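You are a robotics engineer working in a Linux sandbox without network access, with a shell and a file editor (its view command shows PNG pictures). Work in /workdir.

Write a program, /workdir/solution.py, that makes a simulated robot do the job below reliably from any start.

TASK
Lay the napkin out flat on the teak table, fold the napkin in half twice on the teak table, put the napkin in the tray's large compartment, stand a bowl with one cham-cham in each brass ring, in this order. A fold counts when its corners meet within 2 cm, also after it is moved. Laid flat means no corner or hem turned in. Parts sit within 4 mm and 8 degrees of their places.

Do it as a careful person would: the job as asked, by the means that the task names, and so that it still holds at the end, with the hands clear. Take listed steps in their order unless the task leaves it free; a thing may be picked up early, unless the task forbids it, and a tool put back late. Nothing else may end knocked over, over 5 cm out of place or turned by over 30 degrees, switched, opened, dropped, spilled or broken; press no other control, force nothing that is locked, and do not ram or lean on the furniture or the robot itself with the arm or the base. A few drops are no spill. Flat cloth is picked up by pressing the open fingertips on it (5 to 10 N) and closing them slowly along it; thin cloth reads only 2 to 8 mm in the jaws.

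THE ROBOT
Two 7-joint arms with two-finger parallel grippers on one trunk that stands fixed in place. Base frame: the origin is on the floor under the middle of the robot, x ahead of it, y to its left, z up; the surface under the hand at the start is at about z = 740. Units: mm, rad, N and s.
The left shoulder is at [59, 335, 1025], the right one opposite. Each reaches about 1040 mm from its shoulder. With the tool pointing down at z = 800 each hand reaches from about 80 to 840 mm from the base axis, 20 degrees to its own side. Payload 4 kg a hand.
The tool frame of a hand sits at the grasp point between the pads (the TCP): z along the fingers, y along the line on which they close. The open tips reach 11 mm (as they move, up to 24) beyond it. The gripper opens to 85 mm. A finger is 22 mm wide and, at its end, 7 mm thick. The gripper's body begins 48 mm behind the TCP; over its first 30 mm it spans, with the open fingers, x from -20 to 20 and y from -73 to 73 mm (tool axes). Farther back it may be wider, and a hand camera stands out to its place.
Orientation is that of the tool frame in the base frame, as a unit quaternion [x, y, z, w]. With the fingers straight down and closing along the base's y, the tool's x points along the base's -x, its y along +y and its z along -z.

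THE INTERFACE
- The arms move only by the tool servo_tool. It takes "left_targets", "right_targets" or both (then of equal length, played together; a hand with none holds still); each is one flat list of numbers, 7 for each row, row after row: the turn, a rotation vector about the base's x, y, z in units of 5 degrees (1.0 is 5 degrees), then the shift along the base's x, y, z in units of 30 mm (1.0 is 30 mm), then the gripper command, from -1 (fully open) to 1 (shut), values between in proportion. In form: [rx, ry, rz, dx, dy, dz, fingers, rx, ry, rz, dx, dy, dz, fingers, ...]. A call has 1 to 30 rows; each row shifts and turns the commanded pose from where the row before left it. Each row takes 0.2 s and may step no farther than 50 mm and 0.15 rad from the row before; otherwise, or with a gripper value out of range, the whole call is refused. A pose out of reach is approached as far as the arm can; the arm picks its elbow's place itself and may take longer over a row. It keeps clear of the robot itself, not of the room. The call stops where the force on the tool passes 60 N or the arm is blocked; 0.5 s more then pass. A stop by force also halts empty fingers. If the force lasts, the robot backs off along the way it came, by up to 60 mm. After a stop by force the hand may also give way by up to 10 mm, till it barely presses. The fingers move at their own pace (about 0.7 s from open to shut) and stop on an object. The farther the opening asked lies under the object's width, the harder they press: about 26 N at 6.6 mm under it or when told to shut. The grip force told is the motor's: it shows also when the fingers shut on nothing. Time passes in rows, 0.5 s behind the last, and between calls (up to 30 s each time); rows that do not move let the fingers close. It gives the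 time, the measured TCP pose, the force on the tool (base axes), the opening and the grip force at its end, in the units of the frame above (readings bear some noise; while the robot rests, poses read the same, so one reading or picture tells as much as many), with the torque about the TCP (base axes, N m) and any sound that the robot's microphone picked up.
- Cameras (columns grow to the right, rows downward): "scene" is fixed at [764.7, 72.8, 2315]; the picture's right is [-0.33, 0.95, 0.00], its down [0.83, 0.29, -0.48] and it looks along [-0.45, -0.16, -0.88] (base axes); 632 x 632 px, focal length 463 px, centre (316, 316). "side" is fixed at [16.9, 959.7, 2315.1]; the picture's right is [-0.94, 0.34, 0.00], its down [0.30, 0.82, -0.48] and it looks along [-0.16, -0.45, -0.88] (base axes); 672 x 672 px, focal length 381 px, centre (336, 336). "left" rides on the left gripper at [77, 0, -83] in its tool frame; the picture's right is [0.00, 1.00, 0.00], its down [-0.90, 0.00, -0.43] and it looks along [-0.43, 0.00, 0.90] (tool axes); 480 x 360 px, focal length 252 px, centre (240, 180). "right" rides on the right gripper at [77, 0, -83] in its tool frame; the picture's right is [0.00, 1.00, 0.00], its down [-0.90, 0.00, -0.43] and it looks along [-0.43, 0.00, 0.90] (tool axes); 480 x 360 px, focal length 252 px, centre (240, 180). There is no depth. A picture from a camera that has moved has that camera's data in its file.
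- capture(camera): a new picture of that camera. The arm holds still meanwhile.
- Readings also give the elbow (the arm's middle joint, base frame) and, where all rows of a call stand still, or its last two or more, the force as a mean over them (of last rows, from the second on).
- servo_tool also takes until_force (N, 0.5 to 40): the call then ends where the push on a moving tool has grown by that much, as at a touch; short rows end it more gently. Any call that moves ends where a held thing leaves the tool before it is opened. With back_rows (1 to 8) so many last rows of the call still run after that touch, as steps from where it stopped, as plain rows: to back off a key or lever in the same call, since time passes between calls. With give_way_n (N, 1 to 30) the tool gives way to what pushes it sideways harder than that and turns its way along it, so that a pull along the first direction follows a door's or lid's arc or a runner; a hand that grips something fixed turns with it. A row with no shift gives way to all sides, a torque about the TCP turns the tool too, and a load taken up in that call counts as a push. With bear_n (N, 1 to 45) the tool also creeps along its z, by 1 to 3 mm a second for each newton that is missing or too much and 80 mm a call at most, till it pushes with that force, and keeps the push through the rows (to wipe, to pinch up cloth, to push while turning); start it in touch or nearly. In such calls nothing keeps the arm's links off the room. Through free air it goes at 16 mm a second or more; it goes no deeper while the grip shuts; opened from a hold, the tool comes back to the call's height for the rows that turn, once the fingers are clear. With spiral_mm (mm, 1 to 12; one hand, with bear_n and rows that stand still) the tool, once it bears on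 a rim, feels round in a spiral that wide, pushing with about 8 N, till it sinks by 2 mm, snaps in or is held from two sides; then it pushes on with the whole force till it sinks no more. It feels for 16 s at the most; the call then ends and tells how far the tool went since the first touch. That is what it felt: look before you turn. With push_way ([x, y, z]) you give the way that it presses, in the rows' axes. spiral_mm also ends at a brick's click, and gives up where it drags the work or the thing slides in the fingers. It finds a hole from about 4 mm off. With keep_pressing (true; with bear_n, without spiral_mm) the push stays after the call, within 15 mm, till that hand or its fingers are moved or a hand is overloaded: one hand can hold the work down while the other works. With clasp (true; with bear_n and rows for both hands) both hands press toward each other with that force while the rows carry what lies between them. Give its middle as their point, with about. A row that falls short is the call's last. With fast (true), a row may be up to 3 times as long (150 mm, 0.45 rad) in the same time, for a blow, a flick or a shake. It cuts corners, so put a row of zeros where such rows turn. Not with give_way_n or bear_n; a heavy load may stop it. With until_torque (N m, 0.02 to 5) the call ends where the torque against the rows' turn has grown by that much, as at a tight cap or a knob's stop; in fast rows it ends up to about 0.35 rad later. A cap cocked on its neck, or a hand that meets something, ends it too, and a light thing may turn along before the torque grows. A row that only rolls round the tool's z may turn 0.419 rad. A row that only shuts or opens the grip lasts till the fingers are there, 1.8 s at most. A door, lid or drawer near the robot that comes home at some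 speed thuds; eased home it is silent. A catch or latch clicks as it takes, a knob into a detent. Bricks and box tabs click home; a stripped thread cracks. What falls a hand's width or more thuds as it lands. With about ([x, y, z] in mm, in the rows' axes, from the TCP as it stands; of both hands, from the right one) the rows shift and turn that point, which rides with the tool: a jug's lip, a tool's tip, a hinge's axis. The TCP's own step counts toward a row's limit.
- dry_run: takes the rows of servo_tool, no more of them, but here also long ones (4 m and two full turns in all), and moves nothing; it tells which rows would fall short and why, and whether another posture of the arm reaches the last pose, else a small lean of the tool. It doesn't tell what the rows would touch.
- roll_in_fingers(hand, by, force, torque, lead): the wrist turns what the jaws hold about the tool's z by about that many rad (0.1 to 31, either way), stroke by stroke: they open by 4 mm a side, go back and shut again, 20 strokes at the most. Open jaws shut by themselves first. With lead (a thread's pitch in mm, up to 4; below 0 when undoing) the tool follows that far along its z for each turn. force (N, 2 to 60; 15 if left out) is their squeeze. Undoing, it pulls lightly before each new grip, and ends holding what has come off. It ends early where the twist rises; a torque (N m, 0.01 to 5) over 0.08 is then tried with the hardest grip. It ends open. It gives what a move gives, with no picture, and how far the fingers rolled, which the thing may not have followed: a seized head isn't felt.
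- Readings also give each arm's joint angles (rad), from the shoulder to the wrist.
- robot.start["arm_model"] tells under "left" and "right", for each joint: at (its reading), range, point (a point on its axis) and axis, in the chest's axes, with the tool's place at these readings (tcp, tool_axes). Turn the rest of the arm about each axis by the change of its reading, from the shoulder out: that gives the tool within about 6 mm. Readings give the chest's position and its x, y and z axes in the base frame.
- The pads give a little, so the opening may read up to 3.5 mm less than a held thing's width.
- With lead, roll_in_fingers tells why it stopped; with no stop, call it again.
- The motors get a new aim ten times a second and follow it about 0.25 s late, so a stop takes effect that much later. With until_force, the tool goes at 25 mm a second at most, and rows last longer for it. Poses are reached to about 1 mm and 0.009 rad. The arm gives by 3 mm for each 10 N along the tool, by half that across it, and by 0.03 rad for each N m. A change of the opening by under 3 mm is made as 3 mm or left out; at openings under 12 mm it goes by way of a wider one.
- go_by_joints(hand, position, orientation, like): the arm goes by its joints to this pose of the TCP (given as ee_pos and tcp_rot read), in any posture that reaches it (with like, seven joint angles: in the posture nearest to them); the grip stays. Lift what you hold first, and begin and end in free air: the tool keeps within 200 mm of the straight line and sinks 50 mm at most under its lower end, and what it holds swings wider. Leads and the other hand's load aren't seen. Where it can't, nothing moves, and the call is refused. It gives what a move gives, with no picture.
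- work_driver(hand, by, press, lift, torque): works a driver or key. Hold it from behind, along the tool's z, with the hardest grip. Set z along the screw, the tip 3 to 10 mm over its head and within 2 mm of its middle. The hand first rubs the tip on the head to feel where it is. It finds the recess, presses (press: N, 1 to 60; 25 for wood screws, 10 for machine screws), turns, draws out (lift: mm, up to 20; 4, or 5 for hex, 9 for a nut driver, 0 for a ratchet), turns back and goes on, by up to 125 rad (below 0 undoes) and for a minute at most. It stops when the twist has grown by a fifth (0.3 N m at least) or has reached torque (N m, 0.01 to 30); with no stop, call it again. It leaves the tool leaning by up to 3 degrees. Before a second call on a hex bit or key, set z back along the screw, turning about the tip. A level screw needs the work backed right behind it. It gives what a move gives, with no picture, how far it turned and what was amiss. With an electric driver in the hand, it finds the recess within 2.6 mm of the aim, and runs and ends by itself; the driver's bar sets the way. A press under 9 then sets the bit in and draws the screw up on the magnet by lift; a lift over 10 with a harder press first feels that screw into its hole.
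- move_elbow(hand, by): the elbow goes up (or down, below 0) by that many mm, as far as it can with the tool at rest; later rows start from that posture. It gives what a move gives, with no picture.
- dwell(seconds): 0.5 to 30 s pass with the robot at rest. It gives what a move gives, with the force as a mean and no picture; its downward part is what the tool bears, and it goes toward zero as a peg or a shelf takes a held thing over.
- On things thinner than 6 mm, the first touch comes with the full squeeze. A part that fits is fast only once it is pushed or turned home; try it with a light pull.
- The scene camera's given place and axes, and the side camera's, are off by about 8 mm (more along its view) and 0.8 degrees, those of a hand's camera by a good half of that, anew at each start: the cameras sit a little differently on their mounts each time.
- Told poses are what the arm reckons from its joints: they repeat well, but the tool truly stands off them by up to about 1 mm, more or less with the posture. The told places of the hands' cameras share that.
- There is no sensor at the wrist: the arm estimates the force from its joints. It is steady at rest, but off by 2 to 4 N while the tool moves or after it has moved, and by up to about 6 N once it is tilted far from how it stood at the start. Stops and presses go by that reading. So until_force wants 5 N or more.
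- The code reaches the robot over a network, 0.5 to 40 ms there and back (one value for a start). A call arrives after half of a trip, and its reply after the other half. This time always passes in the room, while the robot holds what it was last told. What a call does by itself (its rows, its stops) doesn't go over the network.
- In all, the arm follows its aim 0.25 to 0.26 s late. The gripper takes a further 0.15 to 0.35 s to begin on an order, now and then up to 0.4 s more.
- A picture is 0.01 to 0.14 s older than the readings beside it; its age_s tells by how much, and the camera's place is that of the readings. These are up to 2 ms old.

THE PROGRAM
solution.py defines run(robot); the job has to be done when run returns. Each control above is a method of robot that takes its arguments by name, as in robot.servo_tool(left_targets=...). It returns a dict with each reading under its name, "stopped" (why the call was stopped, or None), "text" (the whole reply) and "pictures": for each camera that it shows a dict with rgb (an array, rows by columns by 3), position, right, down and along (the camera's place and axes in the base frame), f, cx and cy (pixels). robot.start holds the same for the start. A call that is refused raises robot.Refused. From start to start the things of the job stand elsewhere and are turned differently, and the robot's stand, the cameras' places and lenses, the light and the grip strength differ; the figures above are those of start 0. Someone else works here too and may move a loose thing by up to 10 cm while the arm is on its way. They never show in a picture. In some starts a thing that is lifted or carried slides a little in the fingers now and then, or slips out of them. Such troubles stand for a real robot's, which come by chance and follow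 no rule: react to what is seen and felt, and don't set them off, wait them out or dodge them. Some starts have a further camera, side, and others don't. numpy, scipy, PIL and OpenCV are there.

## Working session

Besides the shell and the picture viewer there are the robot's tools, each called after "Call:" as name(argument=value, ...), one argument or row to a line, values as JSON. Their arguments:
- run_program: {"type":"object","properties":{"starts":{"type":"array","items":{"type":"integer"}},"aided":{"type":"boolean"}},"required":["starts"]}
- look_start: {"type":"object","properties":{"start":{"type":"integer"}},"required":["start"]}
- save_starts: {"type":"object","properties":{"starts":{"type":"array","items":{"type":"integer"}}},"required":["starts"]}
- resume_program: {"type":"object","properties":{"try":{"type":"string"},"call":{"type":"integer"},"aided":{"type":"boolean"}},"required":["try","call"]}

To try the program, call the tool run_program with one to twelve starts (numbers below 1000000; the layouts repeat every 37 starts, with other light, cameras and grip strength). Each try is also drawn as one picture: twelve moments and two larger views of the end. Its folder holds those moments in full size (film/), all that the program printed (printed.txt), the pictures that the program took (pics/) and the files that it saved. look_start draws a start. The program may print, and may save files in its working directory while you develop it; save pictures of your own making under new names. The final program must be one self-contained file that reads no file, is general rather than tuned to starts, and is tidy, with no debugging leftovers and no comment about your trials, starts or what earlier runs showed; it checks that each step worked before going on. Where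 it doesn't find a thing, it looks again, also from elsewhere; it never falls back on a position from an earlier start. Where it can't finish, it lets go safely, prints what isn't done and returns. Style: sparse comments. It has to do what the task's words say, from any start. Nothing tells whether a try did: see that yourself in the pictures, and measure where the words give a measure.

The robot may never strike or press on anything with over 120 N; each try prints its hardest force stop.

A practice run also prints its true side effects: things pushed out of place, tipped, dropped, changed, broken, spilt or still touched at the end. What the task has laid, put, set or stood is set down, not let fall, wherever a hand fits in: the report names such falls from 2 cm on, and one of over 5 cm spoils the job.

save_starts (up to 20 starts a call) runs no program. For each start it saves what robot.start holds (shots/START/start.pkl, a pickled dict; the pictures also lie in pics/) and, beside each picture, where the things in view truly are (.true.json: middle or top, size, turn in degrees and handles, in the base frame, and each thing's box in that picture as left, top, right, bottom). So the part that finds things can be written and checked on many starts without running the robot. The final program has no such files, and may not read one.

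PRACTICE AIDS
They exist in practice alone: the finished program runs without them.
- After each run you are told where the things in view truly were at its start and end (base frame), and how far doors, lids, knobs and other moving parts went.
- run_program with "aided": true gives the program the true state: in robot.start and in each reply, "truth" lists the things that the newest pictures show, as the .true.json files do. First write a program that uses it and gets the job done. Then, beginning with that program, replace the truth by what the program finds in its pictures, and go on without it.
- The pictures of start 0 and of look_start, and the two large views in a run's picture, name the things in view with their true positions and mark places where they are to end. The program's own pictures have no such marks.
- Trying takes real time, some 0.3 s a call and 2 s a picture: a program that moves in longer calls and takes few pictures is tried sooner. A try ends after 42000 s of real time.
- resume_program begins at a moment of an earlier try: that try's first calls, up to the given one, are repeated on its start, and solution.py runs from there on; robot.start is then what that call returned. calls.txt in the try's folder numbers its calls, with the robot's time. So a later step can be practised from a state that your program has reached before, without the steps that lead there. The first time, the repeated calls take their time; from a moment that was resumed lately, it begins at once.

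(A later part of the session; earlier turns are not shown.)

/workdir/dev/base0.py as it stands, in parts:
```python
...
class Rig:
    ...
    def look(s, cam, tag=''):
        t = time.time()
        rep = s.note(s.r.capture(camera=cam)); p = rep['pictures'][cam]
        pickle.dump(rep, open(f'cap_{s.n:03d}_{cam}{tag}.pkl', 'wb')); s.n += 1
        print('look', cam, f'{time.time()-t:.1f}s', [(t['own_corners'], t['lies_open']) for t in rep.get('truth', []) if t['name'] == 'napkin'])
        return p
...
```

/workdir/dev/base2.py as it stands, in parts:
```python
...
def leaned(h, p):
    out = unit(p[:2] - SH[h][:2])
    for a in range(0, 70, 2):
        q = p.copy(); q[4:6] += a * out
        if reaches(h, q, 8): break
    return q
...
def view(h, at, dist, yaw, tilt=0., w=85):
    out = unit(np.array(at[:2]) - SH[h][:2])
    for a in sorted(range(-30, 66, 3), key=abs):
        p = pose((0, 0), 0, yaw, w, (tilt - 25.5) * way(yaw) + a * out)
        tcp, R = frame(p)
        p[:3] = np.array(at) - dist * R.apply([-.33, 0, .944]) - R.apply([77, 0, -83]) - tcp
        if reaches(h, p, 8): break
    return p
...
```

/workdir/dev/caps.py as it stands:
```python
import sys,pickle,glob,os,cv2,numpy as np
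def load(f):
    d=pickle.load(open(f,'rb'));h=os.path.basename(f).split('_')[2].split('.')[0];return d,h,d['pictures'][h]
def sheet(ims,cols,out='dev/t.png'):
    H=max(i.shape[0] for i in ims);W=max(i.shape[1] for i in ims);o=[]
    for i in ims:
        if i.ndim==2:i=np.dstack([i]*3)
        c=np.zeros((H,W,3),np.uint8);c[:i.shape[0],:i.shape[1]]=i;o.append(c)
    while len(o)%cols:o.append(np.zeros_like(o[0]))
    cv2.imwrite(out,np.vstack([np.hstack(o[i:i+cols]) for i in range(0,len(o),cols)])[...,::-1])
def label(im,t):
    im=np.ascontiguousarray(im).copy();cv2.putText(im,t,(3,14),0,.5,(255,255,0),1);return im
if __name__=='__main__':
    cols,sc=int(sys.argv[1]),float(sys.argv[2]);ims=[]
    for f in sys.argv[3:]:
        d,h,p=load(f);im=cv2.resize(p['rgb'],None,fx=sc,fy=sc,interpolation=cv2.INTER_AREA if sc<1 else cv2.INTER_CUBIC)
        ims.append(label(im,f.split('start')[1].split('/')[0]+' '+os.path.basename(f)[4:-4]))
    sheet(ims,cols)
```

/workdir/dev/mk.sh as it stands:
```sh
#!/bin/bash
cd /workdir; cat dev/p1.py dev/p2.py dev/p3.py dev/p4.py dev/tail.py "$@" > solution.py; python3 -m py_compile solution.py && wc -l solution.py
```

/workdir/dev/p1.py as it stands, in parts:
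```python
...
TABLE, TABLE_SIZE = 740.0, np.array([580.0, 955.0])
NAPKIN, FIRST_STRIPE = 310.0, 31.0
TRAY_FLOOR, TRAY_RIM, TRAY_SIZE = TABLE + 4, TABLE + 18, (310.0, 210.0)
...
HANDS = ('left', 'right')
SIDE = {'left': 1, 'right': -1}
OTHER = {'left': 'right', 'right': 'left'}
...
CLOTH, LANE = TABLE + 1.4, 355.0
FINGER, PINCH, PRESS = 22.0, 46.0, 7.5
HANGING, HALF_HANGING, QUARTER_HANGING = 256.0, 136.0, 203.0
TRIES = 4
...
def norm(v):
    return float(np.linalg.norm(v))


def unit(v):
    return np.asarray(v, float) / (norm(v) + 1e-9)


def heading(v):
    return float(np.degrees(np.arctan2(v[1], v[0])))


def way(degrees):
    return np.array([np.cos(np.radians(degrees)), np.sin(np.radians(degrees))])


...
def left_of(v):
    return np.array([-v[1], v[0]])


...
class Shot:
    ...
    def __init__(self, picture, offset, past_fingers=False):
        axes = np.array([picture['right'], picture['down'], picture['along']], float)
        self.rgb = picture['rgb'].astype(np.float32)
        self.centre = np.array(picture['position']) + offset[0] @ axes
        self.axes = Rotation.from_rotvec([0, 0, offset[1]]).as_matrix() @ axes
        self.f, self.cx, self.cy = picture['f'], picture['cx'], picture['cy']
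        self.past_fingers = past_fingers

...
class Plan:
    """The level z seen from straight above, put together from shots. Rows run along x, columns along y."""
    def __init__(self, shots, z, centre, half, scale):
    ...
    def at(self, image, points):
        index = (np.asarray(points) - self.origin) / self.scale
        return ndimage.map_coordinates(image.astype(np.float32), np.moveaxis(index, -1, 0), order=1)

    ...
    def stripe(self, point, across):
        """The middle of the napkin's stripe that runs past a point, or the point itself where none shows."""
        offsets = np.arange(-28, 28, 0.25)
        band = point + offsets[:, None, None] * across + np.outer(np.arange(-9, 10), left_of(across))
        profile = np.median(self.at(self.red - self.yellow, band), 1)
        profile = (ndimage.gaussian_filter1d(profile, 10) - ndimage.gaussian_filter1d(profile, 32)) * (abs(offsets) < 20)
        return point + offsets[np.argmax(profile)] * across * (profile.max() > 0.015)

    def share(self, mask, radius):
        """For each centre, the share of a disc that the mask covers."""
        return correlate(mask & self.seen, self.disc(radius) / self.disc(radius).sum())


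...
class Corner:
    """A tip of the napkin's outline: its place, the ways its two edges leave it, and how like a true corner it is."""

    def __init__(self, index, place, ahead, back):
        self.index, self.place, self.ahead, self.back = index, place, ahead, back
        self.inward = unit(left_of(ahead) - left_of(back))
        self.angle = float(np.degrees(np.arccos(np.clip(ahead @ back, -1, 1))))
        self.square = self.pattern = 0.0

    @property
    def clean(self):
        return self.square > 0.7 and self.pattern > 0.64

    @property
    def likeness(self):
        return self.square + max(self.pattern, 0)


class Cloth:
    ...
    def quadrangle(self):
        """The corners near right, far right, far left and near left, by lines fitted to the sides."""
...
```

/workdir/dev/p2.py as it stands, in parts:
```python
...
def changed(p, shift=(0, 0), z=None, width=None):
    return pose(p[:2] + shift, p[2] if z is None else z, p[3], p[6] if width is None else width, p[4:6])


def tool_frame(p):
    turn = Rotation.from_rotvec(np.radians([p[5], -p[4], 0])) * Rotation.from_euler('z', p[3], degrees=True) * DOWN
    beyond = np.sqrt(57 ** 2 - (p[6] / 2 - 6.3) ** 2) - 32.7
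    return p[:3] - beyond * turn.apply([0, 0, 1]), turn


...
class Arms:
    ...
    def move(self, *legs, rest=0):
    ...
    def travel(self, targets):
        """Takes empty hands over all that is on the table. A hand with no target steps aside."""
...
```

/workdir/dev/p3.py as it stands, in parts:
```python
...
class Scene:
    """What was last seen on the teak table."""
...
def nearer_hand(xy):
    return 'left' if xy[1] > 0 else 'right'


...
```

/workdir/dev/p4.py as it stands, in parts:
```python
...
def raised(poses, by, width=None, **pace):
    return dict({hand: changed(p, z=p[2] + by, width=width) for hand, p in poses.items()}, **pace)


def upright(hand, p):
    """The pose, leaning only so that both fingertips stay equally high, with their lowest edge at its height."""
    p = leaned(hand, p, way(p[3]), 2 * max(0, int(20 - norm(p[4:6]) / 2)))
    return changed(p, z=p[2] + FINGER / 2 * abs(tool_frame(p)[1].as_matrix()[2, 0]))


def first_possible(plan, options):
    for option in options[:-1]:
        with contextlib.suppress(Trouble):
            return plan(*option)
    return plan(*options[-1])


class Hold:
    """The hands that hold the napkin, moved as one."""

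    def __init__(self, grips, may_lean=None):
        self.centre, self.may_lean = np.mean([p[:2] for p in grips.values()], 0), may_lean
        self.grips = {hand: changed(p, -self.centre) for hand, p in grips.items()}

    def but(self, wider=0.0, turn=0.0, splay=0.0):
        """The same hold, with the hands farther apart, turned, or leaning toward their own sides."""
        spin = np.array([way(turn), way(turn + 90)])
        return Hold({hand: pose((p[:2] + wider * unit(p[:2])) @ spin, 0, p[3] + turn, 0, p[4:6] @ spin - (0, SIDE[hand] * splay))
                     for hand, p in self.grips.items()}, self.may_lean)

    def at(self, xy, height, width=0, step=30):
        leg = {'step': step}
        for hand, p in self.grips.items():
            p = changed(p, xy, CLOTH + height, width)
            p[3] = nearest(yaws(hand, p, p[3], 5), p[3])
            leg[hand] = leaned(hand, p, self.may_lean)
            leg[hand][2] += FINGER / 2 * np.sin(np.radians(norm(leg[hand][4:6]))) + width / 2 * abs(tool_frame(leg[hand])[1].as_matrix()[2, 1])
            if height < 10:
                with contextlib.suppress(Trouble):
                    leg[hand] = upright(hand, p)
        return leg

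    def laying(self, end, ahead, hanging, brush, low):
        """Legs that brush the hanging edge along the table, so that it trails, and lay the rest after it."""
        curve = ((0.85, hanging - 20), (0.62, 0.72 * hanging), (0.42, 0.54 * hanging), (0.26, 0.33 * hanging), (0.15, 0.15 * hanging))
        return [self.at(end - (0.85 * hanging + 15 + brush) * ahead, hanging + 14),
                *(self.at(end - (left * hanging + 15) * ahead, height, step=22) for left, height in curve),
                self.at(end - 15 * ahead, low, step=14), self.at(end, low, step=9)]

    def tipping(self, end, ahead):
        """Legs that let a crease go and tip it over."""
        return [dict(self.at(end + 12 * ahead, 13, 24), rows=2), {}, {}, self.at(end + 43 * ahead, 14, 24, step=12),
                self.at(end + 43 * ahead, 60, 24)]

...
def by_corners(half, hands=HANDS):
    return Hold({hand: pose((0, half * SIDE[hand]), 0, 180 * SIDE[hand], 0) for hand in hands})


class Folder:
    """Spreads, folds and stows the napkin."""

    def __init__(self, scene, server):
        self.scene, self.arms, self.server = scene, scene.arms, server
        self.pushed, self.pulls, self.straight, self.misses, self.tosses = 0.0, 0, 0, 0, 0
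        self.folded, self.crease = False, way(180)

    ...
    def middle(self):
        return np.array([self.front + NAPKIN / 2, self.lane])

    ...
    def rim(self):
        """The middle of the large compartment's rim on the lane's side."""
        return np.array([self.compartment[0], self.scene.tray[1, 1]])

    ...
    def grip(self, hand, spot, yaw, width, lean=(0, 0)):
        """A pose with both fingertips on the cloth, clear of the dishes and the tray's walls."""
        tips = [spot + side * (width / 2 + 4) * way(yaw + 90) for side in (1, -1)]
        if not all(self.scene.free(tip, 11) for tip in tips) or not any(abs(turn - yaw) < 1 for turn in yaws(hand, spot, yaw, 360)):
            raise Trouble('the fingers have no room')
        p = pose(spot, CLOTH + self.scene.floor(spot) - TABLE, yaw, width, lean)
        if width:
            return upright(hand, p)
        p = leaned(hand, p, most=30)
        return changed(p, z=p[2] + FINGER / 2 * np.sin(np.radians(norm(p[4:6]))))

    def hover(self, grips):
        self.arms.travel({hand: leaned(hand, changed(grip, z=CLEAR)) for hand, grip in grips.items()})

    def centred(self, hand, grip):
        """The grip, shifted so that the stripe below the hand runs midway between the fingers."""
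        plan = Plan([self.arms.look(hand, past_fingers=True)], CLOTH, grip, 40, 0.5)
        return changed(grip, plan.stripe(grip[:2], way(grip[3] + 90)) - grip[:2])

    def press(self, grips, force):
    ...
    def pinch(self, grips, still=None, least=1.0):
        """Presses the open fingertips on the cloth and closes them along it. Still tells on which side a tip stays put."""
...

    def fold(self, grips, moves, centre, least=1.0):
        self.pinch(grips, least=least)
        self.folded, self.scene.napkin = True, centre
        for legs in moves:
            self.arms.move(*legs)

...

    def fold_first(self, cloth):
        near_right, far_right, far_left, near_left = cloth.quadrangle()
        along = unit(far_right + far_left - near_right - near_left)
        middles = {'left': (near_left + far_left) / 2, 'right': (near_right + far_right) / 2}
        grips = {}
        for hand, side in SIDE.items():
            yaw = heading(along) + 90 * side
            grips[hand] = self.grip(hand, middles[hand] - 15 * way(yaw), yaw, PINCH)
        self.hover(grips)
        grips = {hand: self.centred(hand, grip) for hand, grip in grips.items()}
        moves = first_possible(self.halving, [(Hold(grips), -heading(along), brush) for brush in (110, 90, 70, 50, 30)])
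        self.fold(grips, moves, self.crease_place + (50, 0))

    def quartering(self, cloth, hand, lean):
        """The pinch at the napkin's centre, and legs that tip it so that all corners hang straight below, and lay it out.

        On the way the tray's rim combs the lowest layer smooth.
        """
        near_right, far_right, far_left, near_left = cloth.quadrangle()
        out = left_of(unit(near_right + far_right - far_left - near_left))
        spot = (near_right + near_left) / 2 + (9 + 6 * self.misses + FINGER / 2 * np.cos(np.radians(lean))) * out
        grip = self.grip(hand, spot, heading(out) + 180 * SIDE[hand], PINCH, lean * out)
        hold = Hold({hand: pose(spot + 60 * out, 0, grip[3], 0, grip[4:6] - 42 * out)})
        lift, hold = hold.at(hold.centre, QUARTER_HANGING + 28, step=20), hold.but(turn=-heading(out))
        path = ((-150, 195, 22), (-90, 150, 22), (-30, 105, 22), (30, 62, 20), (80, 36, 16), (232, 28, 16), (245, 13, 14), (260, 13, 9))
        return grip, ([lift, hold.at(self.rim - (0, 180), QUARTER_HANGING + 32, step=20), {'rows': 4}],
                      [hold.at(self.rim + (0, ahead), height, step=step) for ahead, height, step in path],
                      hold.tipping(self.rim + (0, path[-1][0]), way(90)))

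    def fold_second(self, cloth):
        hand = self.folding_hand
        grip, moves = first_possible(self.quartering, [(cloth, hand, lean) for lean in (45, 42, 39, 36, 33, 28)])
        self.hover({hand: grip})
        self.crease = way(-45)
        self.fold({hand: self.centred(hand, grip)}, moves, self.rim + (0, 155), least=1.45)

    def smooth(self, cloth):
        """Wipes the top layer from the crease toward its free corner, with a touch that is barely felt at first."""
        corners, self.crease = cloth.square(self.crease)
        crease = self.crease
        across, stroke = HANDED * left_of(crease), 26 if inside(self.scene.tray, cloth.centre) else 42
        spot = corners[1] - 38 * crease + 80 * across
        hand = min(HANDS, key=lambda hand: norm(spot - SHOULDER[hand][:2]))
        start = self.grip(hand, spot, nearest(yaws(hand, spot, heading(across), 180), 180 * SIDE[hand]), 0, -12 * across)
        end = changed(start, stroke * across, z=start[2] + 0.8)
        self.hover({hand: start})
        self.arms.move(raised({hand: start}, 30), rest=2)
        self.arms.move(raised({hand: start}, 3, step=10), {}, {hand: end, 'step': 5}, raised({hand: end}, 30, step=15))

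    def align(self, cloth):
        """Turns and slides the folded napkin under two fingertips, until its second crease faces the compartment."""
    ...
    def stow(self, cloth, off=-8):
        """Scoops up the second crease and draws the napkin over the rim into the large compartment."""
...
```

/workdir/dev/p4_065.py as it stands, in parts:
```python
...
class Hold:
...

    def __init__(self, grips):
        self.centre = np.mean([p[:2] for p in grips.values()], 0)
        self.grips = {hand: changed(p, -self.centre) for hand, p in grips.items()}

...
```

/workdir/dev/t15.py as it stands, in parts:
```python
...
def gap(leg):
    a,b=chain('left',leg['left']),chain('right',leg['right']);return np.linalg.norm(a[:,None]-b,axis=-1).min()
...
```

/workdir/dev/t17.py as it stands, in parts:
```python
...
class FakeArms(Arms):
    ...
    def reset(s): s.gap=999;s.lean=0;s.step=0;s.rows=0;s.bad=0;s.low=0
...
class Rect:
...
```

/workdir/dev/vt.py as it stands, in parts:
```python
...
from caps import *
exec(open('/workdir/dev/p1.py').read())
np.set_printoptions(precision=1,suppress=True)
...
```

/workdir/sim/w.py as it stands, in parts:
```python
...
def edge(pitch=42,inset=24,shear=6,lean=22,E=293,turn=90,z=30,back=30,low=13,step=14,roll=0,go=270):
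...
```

```bash
cd /workdir; grep -h "RESULT\|GRIPS\|EXC\|TROUBLE\|= cloth" runs/083_*/log.txt | cut -c1-230; tail -22 runs/083_*/log.txt | cut -c1-200; python3 dev/caps.py 3 1.2 $(ls runs/083_*/cap_* | tail -6)
```

```text
RESULT start meet [2, 22, 18, 11, 22, 10] x [563. 561. 559. 556.] y [-223. -224. -208. -215.] z [ 2.  2. 17.  1.] w [85.3, 85.3]
RESULT wipe 545 7 meet [2, 18, 15, 11, 18, 10] x [563. 561. 559. 556.] y [-223. -224. -211. -215.] z [ 2.  2. 15.  1.] w [85.3, 0.0]
RESULT wipe 545 4.5 meet [2, 14, 13, 10, 15, 9] x [563. 561. 560. 556.] y [-223. -224. -215. -216.] z [ 1.  2. 13.  1.] w [85.3, 0.0]
RESULT wipe 480 4.5 meet [4, 11, 15, 11, 11, 14] x [563. 563. 563. 555.] y [-224. -228. -224. -217.] z [ 1.  2. 12.  1.] w [85.3, 0.0]
RESULT wipe 545 3 meet [4, 9, 15, 10, 10, 13] x [562. 562. 562. 555.] y [-224. -228. -226. -217.] z [ 1.  2. 11.  1.] w [85.3, 0.0]
= cloth [ 482.9 -152.2] area 0.260 True flat False rect [154.3 167.7] quad [[406, -231], [565, -226], [564, -74], [397, -80]] [([410, -233], 0.85, 0.55), ([563, -227], 0.95, 0.83), ([564, -76], 0.9, 0.24), ([398, -80], 0.9, -0.12)
= cloth [ 583.4 -134.2] area 0.268 True flat False rect [162. 167.] quad [[504, -209], [668, -217], [662, -58], [499, -53]] [([503, -207], 0.88, 0.09), ([667, -206], 0.68, 0.41), ([662, -60], 0.89, 0.76), ([502, -55], 0.86, 0.48)]
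RESULT twisted meet [4, 10, 15, 10, 10, 13] x [659. 663. 660. 652.] y [-59. -59. -58. -66.] z [ 1.  2. 11.  1.] w [85.3, 85.3]
= cloth [ 543.4 -335. ] area 0.385 True flat False rect [196.7 297.7] quad [[348, -325], [657, -465], [651, -280], [586, -248]] [([490, -405], -0.25, 0.3), ([558, -446], 0.64, -0.06), ([656, -436], 0.86, 0.3), ([643, -279], 0.53, 
RESULT stowed meet [134, 23, 142, 11, 149, 128] x [530. 642. 644. 530.] y [-212. -284. -307. -223.] z [ 1. 11.  9.  1.] w [85.3, 85.3]
= cloth [ 583.4 -134.2] area 0.268 True flat False rect [162. 167.] quad [[504, -209], [668, -217], [662, -58], [499, -53]] [([503, -207], 0.88, 0.09), ([667, -206], 0.68, 0.41), ([662, -60], 0.89, 0.
= TRUE [[659, -59, 741], [663, -59, 742], [660, -58, 751], [652, -66, 741]] 0.25 757.0 meet [4, 10, 15, 10, 10, 13]
RESULT twisted meet [4, 10, 15, 10, 10, 13] x [659. 663. 660. 652.] y [-59. -59. -58. -66.] z [ 1.  2. 11.  1.] w [85.3, 85.3]
> stow
 #38 servo 184.5 l [ 299.7  620.9 1041.2] F[-1.3  1.2 -1.6] w85.3/0.0 r [ 586.8 -203.4  862.8] F[0.5 0.7 0.8] w39.3/0.0  
 > pinch {'right': array([ 586.5, -200.9,  741.9, -183. ,    0.4,    7. ,   40. ])} {'right': array([0.1, 1. ])}
  #39 servo 185.8 r [ 586.4 -203.9  790.1] F[-0.3  0.1  0.1] w39.3/0.1  
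  #40 servo 187.3 r [ 585.2 -203.6  764.7] F[-3.8  0.8  7.3] w39.5/1.3  
  #41 servo 189.6 r [ 587.9 -183.8  765. ] F[-1.9 -1.2  3.8] w2.1/25.1  
  #42 servo 190.5 r [ 587.  -183.6  770.7] F[-0.4  0.8 -2.6] w2.1/26.3  
  #43 servo 191.4 r [ 587.2 -183.5  788.5] F[ 0.7  0.9 -2. ] w2.1/26.0  
 #44 servo 196.1 r [ 584.1 -435.7  778.1] F[-1.2  0.9 -0.8] w2.1/25.6  
 #45 servo 198.6 r [ 584.  -469.1  834.9] F[ 0.3  1.  -0.1] w23.9/0.1  
> look_at_napkin
 #46 servo 199.3 l [ 300.9  619.9 1041.2] F[-0.9  1.2 -1.9] w85.3/0.0 r [ 583.8 -469.1  863.5] F[-1.5 -1.5 -1.7] w23.9/0.0  
 #47 servo 204.3 l [ 567.  -195.3  977.6] F[-2.   1.5 -0.7] w85.3/0.1 r [ 583.8 -526.2  984.3] F[-1.1  1.  -1.6] w85.3/0.0  
 #48 cap_006_left_look_at_napkin.pkl
 #49 cap_007_right_look_at_napkin.pkl
= cloth [ 543.4 -335. ] area 0.385 True flat False rect [196.7 297.7] quad [[348, -325], [657, -465], [651, -280], [586, -248]] [([490, -405], -0.25, 0.3), ([558, -446], 0.64, -0.06), ([656, -436], 0.
= TRUE [[530, -212, 741], [642, -284, 751], [644, -307, 749], [530, -223, 741]] 0.3 778.0 meet [134, 23, 142, 11, 149, 128]
RESULT stowed meet [134, 23, 142, 11, 149, 128] x [530. 642. 644. 530.] y [-212. -284. -307. -223.] z [ 1. 11.  9.  1.] w [85.3, 85.3]
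real 188
```

View /workdir/dev/t.png

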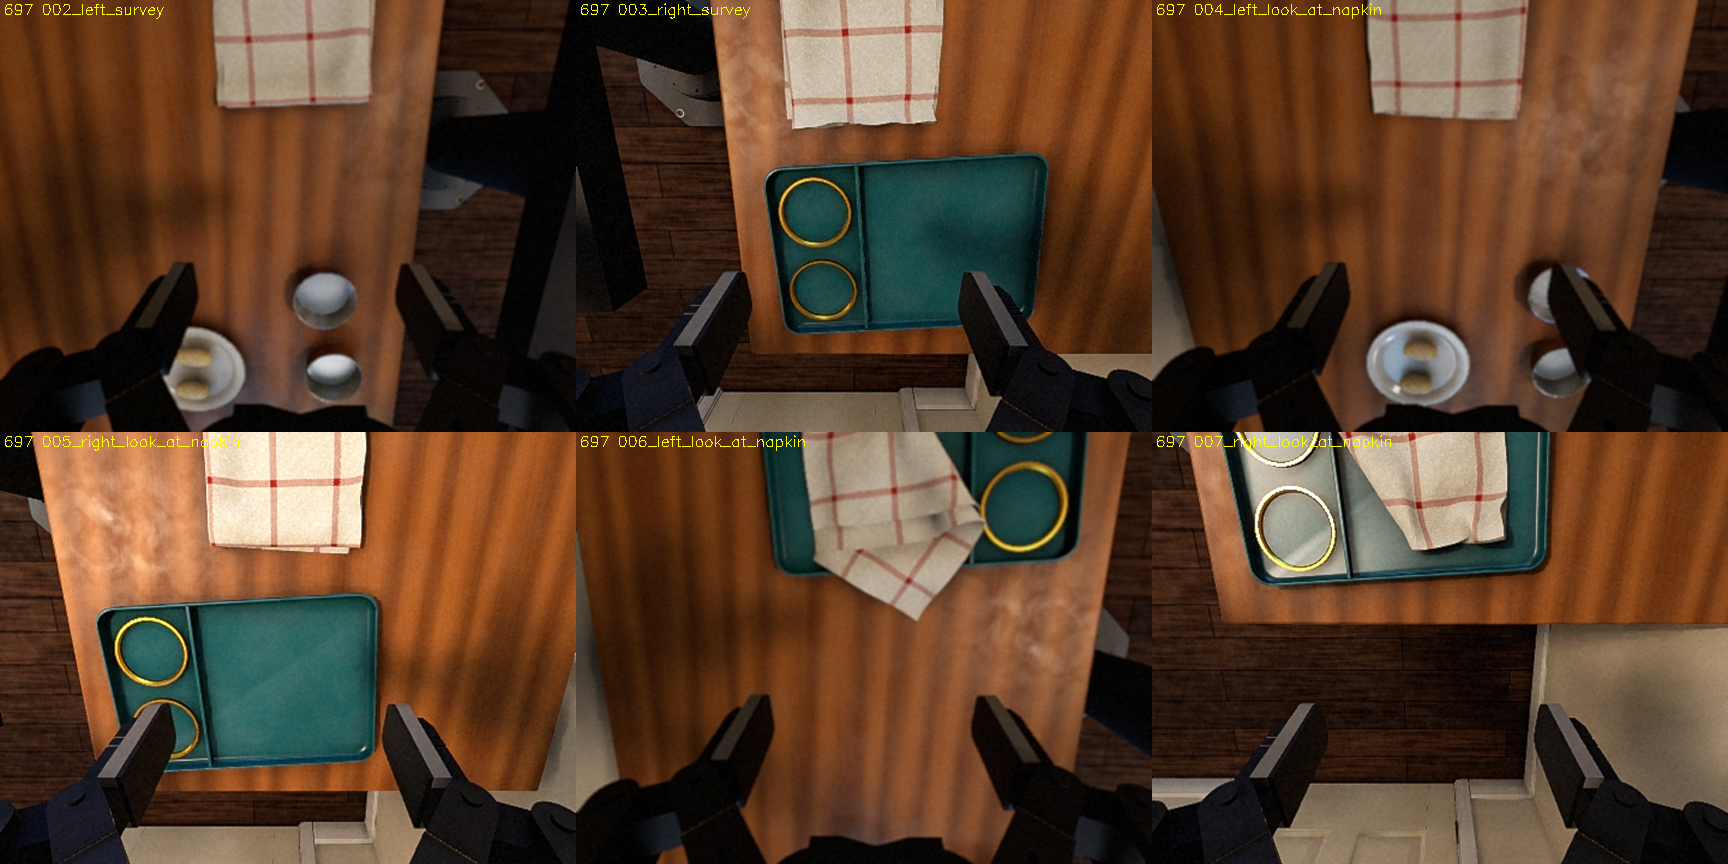

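```bash
cd /workdir; for d in runs/076_*; do echo $d; grep -h "RESULT" $d/log.txt | grep -B1 "RESULT stow" | cut -c8-170;  grep -A7 "^> stow" $d/log.txt | grep -o "F\[[^]]*\] w[0-9.]*" | tail -4 | tr '\n' ' '; echo; done
```

```text
runs/076_start666

runs/076_start668
smooth short 4 rect [158. 174.] max 24 u [18.  4. -4.  1.] v [ -8.  -0.   0. -10.] z [2. 2. 2. 1.] head -180
stow short 19 rect [164. 176.] max 29 u [16.  4. -4. -1.] v [-14.  -6.   6.  -3.] z [8. 7. 6. 5.] head 176
F[-2.7 -1.1  8.2] w40.0 F[ 0.1 -2.4  5.6] w12.5 F[ 0.  -2.7  5.7] w12.5 F[ 0.8 -2.9  3.3] w12.5 
runs/076_start669
smooth short 5 rect [157. 162.] max 39 u [ 10.  12. -12.  13.] v [ 10.  15. -15.   7.] z [21.  6.  1.  5.] head 167
stow short 14 rect [158. 166.] max 33 u [ 12.  13. -13.  11.] v [ 2.  9. -9. 14.] z [22.  9.  5.  8.] head 178
F[-0.9  0.3  7.6] w40.0 F[-1.4 -4.3  6.2] w13.1 F[-1.4 -4.3  6.2] w13.1 F[-1.  -1.8  4. ] w13.1 
runs/076_start673
smooth short 7 rect [164. 165.] max 25 u [ 7.  3. -3.  2.] v [  5.   5.  -5. -19.] z [1. 1. 1. 1.] head -178
stow short 7 rect [160. 168.] max 11 u [ 6.  2. -2. -3.] v [ 0. -1.  1. -6.] z [7. 6. 6. 5.] head 179
F[-0.1  0.2  9.5] w40.0 F[ 2.5 -1.4  6.3] w3.6 F[ 2.4 -1.3  6.2] w3.6 F[ 2.3 -1.2  5.7] w3.6 
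runs/076_start676
smooth short 7 rect [156. 168.] max 20 u [ 8.  8. -8. -1.] v [  2.  -1.   1. -15.] z [1. 1. 1. 1.] head -178
stow short 20 rect [162. 175.] max 26 u [ 11.  10. -10.  -4.] v [-8. -8.  8. -5.] z [5. 5. 6. 5.] head 177
F[-2.  -1.   8.4] w40.0 F[ 0.5 -3.7  7.5] w12.2 F[ 0.6 -3.6  7.4] w12.2 F[ 0.9 -2.7  5.7] w12.2 
runs/076_start679
smooth short 6 rect [159. 165.] max 17 u [ 6.  6. -6. -0.] v [  4.  -4.   4. -12.] z [1. 1. 1. 1.] head -177
stow short 27 rect [167. 173.] max 33 u [12.  9. -9. -4.] v [ -7. -14.  14.   2.] z [5. 5. 6. 5.] head 175
F[-2.   0.6  5. ] w40.0 F[-1.4 -1.9  4.7] w7.2 F[-1.4 -1.9  4.7] w7.2 F[-1.4 -1.4  3.6] w6.8 
runs/076_start682
smooth short 4 rect [162. 165.] max 26 u [ 5.  7. -7.  7.] v [  3.  -7.   7. -15.] z [3. 1. 1. 1.] head 176
stow short 26 rect [168. 175.] max 34 u [12.  9. -9.  5.] v [-10. -14.  14.  -7.] z [9. 6. 7. 6.] head 175
F[-3.5  0.7  7.8] w39.9 F[-1.8 -2.3  5.9] w11.9 F[-1.7 -2.2  6. ] w11.9 F[-1.3 -1.6  4.6] w11.9 
runs/076_start687

runs/076_start688
align short 5 rect [162. 171.] max 80 u [10.  6. -6. -0.] v [ 10.  10. -10. -69.] z [5. 1. 1. 1.] head -176
stow short 9 rect [166. 168.] max 67 u [10.  6. -6.  1.] v [  1.   8.  -8. -59.] z [18.  5.  5.  6.] head -174
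F[-4.8 -0.2  6.6] w40.5 F[-0.7 -1.   4.4] w6.0 F[-0.8 -1.   4.3] w6.0 F[-0.5  0.   3.2] w5.6 
runs/076_start689
smooth short 8 rect [157. 162.] max 11 u [ 3.  1. -1.  1.] v [ 2.  2. -2. -9.] z [4. 3. 2. 1.] head 176
stow short 32 rect [167. 176.] max 31 u [17. -0.  0.  1.] v [-24.   2.  -2.  -7.] z [7. 8. 6. 6.] head 174
F[-1.2 -0.1  6.1] w40.5 F[-0.4  0.1  3.6] w11.2 F[-0.5  0.2  3.8] w11.2 F[-0.2  0.5  2.4] w11.2 
runs/076_start691
smooth short 7 rect [164. 166.] max 18 u [ 7.  0. -0.  0.] v [ -7.   4.  -4. -14.] z [2. 5. 3. 1.] head 176
stow short 11 rect [167. 167.] max 12 u [ 4. -0.  0. -1.] v [-9.  2. -2. -7.] z [ 7. 10.  8.  5.] head -180
F[-1.9 -0.3  9. ] w40.3 F[-2.6 -1.3  6.6] w3.1 F[-1.1  0.4  0.2] w3.1 F[-0.8 -0.8  0.1] w3.1 
runs/076_start697
smooth short 21 rect [167. 179.] max 49 u [ -6. -11.  11.  15.] v [ 13.   8.  -8. -32.] z [4. 1. 2. 1.] head 178
stow short 21 rect [155. 177.] max 27 u [-5. -9.  9.  9.] v [  6.   2.  -2. -16.] z [10.  8.  7.  5.] head 180
F[-2.8  1.   6.4] w40.3 F[ 0.2 -1.5  8.2] w6.8 F[ 0.1 -1.4  8.1] w6.8 F[-0.1 -1.3  7.4] w6.5 
```

```bash
cd /workdir; cp dev/p4.py dev/p4_076.py; cp dev/p1.py dev/p1_076.py; python3 - <<'E'
import re
s=open('dev/p1.py').read()
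s=s.replace('''    def share(self, mask, radius):''','''    def edge(self, point, inward):
        """Where the wood gives way to the napkin on a line through a point."""
        offsets = np.arange(-24, 24, 0.25)
        band = point + offsets[:, None, None] * inward + np.outer(np.arange(-7, 8), left_of(inward))
        rise = -ndimage.gaussian_filter1d(np.median(self.at(self.woody, band), 1), 5, order=1) * (abs(offsets) < 16)
        return point + offsets[np.argmax(rise)] * inward * (rise.max() > 0.002)

    def share(self, mask, radius):''')
s=s.replace("HANGING, HALF_HANGING, QUARTER_HANGING = 256.0, 136.0, 203.0","HANGING, HALF_HANGING, PLEAT = 256.0, 136.0, 39.0")
open('dev/p1.py','w').write(s)
s=open('dev/p4.py').read()
a=s.index('def upright(');b=s.index('def first_possible')
s=s[:a]+'''def lowest(p):
    """The pose, raised so that the lowest edge of the fingertips is at its height."""
    tilt = abs(tool_frame(p)[1].as_matrix()[2, :2])
    return changed(p, z=p[2] + tilt @ (FINGER / 2, p[6] / 2 + 7))


def upright(hand, p):
    """The pose, leaning further only so that neither fingertip rises above the other."""
    return lowest(leaned(hand, p, way(p[3]), 2 * max(0, int(20 - norm(p[4:6]) / 2))))


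'''+s[b:]
a=s.index("            leg[hand] = leaned(hand, p, self.may_lean)");b=s.index("            if height < 10:")
s=s[:a]+"            leg[hand] = lowest(leaned(hand, p))\n"+s[b:]
s=s.replace('''    def __init__(self, grips, may_lean=None):
        self.centre, self.may_lean = np.mean([p[:2] for p in grips.values()], 0), may_lean''','''    def __init__(self, grips):
        self.centre = np.mean([p[:2] for p in grips.values()], 0)''')
s=s.replace('''splay=0.0):
        """The same hold, with the hands farther apart, turned, or leaning toward their own sides."""''','''splay=0.0, lean=(0, 0)):
        """The same hold, with the hands farther apart, turned, leaning toward their own sides, or leaning alike."""''')
s=s.replace('''p[4:6] @ spin - (0, SIDE[hand] * splay))
                     for hand, p in self.grips.items()}, self.may_lean)''','''p[4:6] @ spin - (0, SIDE[hand] * splay) + lean)
                     for hand, p in self.grips.items()})''')
a=s.index("    @property\n    def folding_hand");b=s.index("    @property\n    def compartment")
s=s[:a]+s[b:]
s=s.replace('''        if width:
            return upright(hand, p)
        p = leaned(hand, p, most=30)
        return changed(p, z=p[2] + FINGER / 2 * np.sin(np.radians(norm(p[4:6]))))''','''        return upright(hand, p) if width else lowest(leaned(hand, p, most=30))''')
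s=s.replace('''    def centred(self, hand, grip):
        """The grip, shifted so that the stripe below the hand runs midway between the fingers."""
        plan = Plan([self.arms.look(hand, past_fingers=True)], CLOTH, grip, 40, 0.5)
        return changed(grip, plan.stripe(grip[:2], way(grip[3] + 90)) - grip[:2])
''','''    def below(self, hand, grip):
        return Plan([self.arms.look(hand, past_fingers=True)], CLOTH, grip, 70, 0.5)

    def centred(self, hand, grip):
        """The grip, shifted so that the stripe below the hand runs midway between the fingers."""
        return changed(grip, self.below(hand, grip).stripe(grip[:2], way(grip[3] + 90)) - grip[:2])

    def inset(self, hand, grip, *insets):
        """The grip, shifted so that it lies by these vectors inside the edges that its own camera sees."""
        plan = self.below(hand, grip)
        return changed(grip, sum(plan.edge(grip[:2] - inset, unit(inset)) + inset - grip[:2] for inset in insets))
''')
a=s.index("    def fold(self, grips");b=s.index("    def smooth(")
s=s[:a]+'''    def fold_first(self, cloth):
        """Lifts the napkin by its middle, so that the halves hang together, and lays them down toward the tray."""
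        near_right, far_right, far_left, near_left = cloth.quadrangle()
        along, far = unit(far_right + far_left - near_right - near_left), nearer_hand(cloth.centre)
        spots = {OTHER[far]: (near_right + near_left) / 2 + 15 * along, far: (far_right + far_left) / 2 - 15 * along}
        grips = {hand: self.grip(hand, spot, heading(along) + 180 * SIDE[hand], PINCH) for hand, spot in spots.items()}
        self.hover(grips)
        grips = {hand: self.centred(hand, grip) for hand, grip in grips.items()}
        hold, end = Hold(grips), np.array([max(self.front, 320) + NAPKIN / 2, self.rim[1] + 78])
        lift, hold = hold.at(hold.centre, HALF_HANGING + 28, step=20), hold.but(turn=-heading(along))
        start, *legs = hold.laying(end, way(-90), HALF_HANGING, 95, 13)
        self.pinch(grips)
        self.folded, self.scene.napkin = True, end + (0, 60)
        self.arms.move(lift, dict(raised({hand: start[hand] for hand in HANDS}, 14), step=20), {'rows': 4}, start, *legs)
        self.arms.move(*hold.tipping(end, way(-90)))

    def fold_second(self, cloth):
        """Takes the near end by both layers, turns it over onto the far end, and strokes the pinches open."""
        near_right, far_right, far_left, near_left = cloth.quadrangle()
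        along = unit(far_left - near_left)
        insets = {'left': -15 * left_of(along), 'right': self.CREASE_INSET * left_of(along)}
        grips = {hand: self.grip(hand, corner + insets[hand] + 20.5 * along, heading(along) + 270 * SIDE[hand], 38, 8 * unit(insets[hand]))
                 for hand, corner in zip(HANDS, (near_left, near_right))}
        self.hover(grips)
        grips = {hand: self.inset(hand, grip, insets[hand], 20.5 * along) for hand, grip in grips.items()}
        hold, reach = Hold(grips), NAPKIN + 3 - 2 * PLEAT
        end = hold.centre + (19 + reach) * along
        arc = [hold.at(end - left * reach * along, height, step=step) for left, height, step in (
            (0.91, 50, 18), (0.74, 86, 18), (0.5, 104, 18), (0.28, 88, 18), (0.11, 52, 18), (0.03, 22, 12), (0, 8, 8))]
        hold = hold.but(lean=10 * along)
        stroke = [hold.at(end + ahead * along, height, 30, step) for ahead, height, step in ((12, 7, 8), (20, 3.5, 5), (64, 3, 6), (72, 50, 25))]
        self.pinch(grips, dict.fromkeys(HANDS, along))
        self.crease, self.scene.napkin = left_of(along), cloth.centre + NAPKIN / 4 * along
        self.arms.move(*arc)
        self.arms.move(dict(stroke[0], rows=2), {}, {}, *stroke[1:])

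'''+s[b:]
s=s.replace("    def __init__(self, scene, server):","    CREASE_INSET = 28\n\n    def __init__(self, scene, server):")
open('dev/p4.py','w').write(s)
E
cat > dev/t27.py <<'E'
exec(open('/workdir/dev/t17.py').read().split('_fold=Folder.fold')[0])
np.set_printoptions(precision=0,suppress=True)
tables=set()
for k in range(37):
    d=json.load(open(glob.glob(f'/workdir/shots/{k}/pics/*scene*.true.json')[0]));d=d if isinstance(d,list) else d['things']
    tables|={tuple((t.get('centre') or t.get('top'))[:2]) for t in d if t['name']=='teak table'}
for c in sorted(tables):
    c=np.array(c);arms=FakeArms();sc=Scene(arms);sc.table=c+np.outer((-.5,.5),TABLE_SIZE);sc.tray=c+(-100,-308)+np.outer((-.5,.5),TRAY_SIZE);sc.plate=c+(60,-203+343+70);sc.bowls=[c+(-200,-203+370+38)]
    arms.wall=sc.table[1,0]+5;f=Folder(sc,None);f.centred=lambda h,g:g;f.inset=lambda h,g,*a:g;o=[];flat=Rect(f.middle,155,155);f.stretch=lambda half,xy,h:by_corners(114)
    for name,job in dict(f1=lambda:f.fold_first(flat),f2=lambda:f.fold_second(Rect(sc.napkin,158,80)),sm0=lambda:f.smooth(Rect(sc.napkin,80,80)),al=lambda:f.align(Rect(sc.napkin,80,80)),sm=lambda:f.smooth(Rect(sc.napkin,80,80)),st=lambda:f.stow(Rect(sc.napkin,80,80)),sm2=lambda:f.smooth(Rect(sc.napkin,80,80))).items():
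        arms.travel({h:view(h,np.array([f.middle[0],f.lane+95*sd,TABLE]),340,90*sd) for h,sd in SIDE.items()});arms.reset()
        try: job();o.append(f'{name} l{arms.lean:.0f}/{arms.low:.0f}'+(f' GAP{arms.gap:.0f}' if arms.gap<115 else '')+(f' STEP{arms.step:.0f}' if arms.step>49.5 else '')+(f' FAR{arms.bad:.0f}' if arms.bad>726 else ''))
        except Exception as t: o.append(name+' X '+str(t)[-24:])
    print(c,'|'.join(o))
E
python3 dev/t27.py
```

```text
[483. -92.] f1 l3/0|f2 l13/13|sm0 l12/12|al l0/0|sm l12/12|st l8/7|sm2 l12/12
[483. -42.] f1 l3/0|f2 l13/13|sm0 l12/12|al l0/0|sm l12/12|st l8/7|sm2 l12/12
[483.   8.] f1 l6/0|f2 l13/13|sm0 l12/12|al l0/0|sm l12/12|st l8/7|sm2 l12/12
[483.  58.] f1 l3/0|f2 l13/13|sm0 l12/12|al l0/0|sm l12/12|st l8/7|sm2 l12/12
[ 533. -242.] f1 l16/0 GAP90|f2 l23/22|sm0 l12/12|al l0/0|sm l12/12|st l8/7|sm2 l12/12
[533. -42.] f1 l3/0|f2 l13/13|sm0 l12/12|al l0/0|sm l12/12|st l8/7|sm2 l12/12
[533.   8.] f1 l6/0|f2 l13/13|sm0 l12/12|al l0/0|sm l12/12|st l8/7|sm2 l12/12
[533.  58.] f1 l3/0|f2 l13/13|sm0 l12/12|al l0/0|sm l12/12|st l8/7|sm2 l12/12
[ 583. -142.] f1 l3/0 GAP112|f2 l13/13|sm0 l12/12|al l0/0|sm l12/12|st l8/7|sm2 l12/12
[583. -92.] f1 l3/0|f2 l13/13|sm0 l12/12|al l0/0|sm l12/12|st l8/7|sm2 l12/12
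[583. -42.] f1 l3/0|f2 l13/13|sm0 l12/12|al l0/0|sm l12/12|st l8/7|sm2 l12/12
[ 633. -142.] f1 l4/0 GAP86|f2 l19/19|sm0 l12/12|al l0/0|sm l12/12|st l8/7|sm2 l12/12
[633. -92.] f1 l4/0 GAP98|f2 l15/13|sm0 l12/12|al l0/0|sm l12/12|st l8/7|sm2 l12/12
[633. -42.] f1 l8/0 GAP111|f2 l13/13|sm0 l12/12|al l0/0|sm l12/12|st l8/7|sm2 l12/12
[683. -92.] f1 l12/0 GAP85|f2 l24/24|sm0 l12/12 FAR750|al l0/0|sm l12/12|st l8/7|sm2 l12/12
[683.   8.] f1 l19/4 GAP103|f2 l15/13|sm0 l8/7 FAR751|al l0/0|sm l12/12|st l8/7|sm2 l12/12
[683. 208.] f1 l12/1 GAP65|f2 l24/24|sm0 l12/12 FAR732|al l0/0|sm l12/12|st l8/7|sm2 l12/12
[683. 308.] f1 l26/4 GAP60|f2 l40/28|sm0 l12/12|al l0/0|sm l12/12|st l7/7|sm2 l12/12
[ 733. -142.] f1 l16/4 GAP57|f2 l35/23|sm0 l7/6 FAR751|al l0/0|sm l12/12|st l8/7|sm2 l12/12<string>:3: RuntimeWarning: invalid value encountered in arccos
```

```bash
cd /workdir; cat > dev/t28.py <<'E'
exec(open('/workdir/dev/t17.py').read().split('_fold=Folder.fold')[0])
import warnings;warnings.simplefilter('ignore')
for c in ((533,-242),(583,-142),(633,-142),(633,-92),(633,-42),(683,-92),(683,8),(683,208),(683,308),(733,-142)):
    c=np.array(c);arms=FakeArms();sc=Scene(arms);sc.table=c+np.outer((-.5,.5),TABLE_SIZE);sc.tray=c+(-100,-308)+np.outer((-.5,.5),TRAY_SIZE);sc.plate=c+(60,-203+343+70);sc.bowls=[c+(-200,-203+370+38)]
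    f=Folder(sc,None);m=f.middle;far=nearer_hand(m);o=[]
    for dy in (0,-40,40):
        try: o.append(round(gap({OTHER[far]:f.grip(OTHER[far],m+(-140,dy),180*SIDE[OTHER[far]],46),far:f.grip(far,m+(140,dy),180*SIDE[far],46)})))
        except Trouble as e: o.append('X')
    g={OTHER[far]:f.grip(OTHER[far],m+(-140,0),180*SIDE[OTHER[far]],46),far:f.grip(far,m+(140,0),180*SIDE[far],46)}
    for splay in (0,10,14,18):
        h=Hold(g).but(splay=splay);end=np.array([max(f.front,320)+155,f.rim[1]+78])
        legs=[h.at(m,164)]+h.laying(end,way(-90),136,95,13)+[l for l in h.tipping(end,way(-90)) if l]
        o.append((splay,[round(gap(l)) for l in legs][0:2]+[min(round(gap(l)) for l in legs[2:])],round(max(norm(l[k][4:6]) for l in legs for k in HANDS))))
    print(c,o)
E
python3 dev/t28.py; grep -l "fell short\|out of reach" runs/0[4-7]*/log.txt | head -30
```

```text
[ 533 -242] [131, 124, 144, (0, [90, 127, 103], 16), (10, [145, 202, 122], 16), (14, [171, 209, 129], 16), (18, [197, 213, 142], 18)]
[ 583 -142] [162, 151, 173, (0, [112, 139, 113], 0), (10, [186, 206, 150], 10), (14, [209, 209, 171], 14), (18, [213, 213, 195], 18)]
[ 633 -142] [153, 147, 155, (0, [86, 121, 111], 4), (10, [170, 206, 151], 10), (14, [206, 209, 174], 14), (18, [213, 213, 199], 18)]
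[633 -92] [155, 155, 154, (0, [98, 137, 117], 4), (10, [186, 206, 171], 10), (14, [209, 209, 197], 14), (18, [213, 213, 213], 18)]
[633 -42] [153, 155, 152, (0, [111, 152, 124], 8), (10, [201, 204, 189], 11), (14, [209, 209, 209], 14), (18, [213, 213, 213], 18)]
[683 -92] [116, 117, 116, (0, [85, 129, 90], 12), (10, [173, 198, 152], 14), (14, [208, 202, 184], 18), (18, [213, 208, 213], 20)]
[683   8] [123, 120, 124, (0, [113, 146, 103], 19), (10, [196, 185, 181], 20), (14, [203, 192, 203], 21), (18, [206, 200, 206], 23)]
[683 208] [118, 117, 118, (0, [66, 80, 65], 12), (10, [157, 117, 151], 12), (14, [192, 142, 187], 14), (18, [213, 175, 213], 18)]
[683 308] [114, 119, 90, (0, [60, 80, 67], 26), (10, [119, 118, 112], 27), (14, [153, 129, 142], 26), (18, [183, 139, 174], 26)]
[ 733 -142] [82, 73, 90, (0, [59, 100, 57], 16), (10, [152, 185, 136], 17), (14, [185, 193, 160], 19), (18, [204, 199, 185], 22)]
runs/043_start466/log.txt
runs/048_start538/log.txt
runs/048_start539/log.txt
runs/061_start562/log.txt
runs/065_start593/log.txt
runs/074_start615/log.txt
runs/076_start666/log.txt
runs/076_start676/log.txt
runs/076_start687/log.txt
runs/076_start691/log.txt
```

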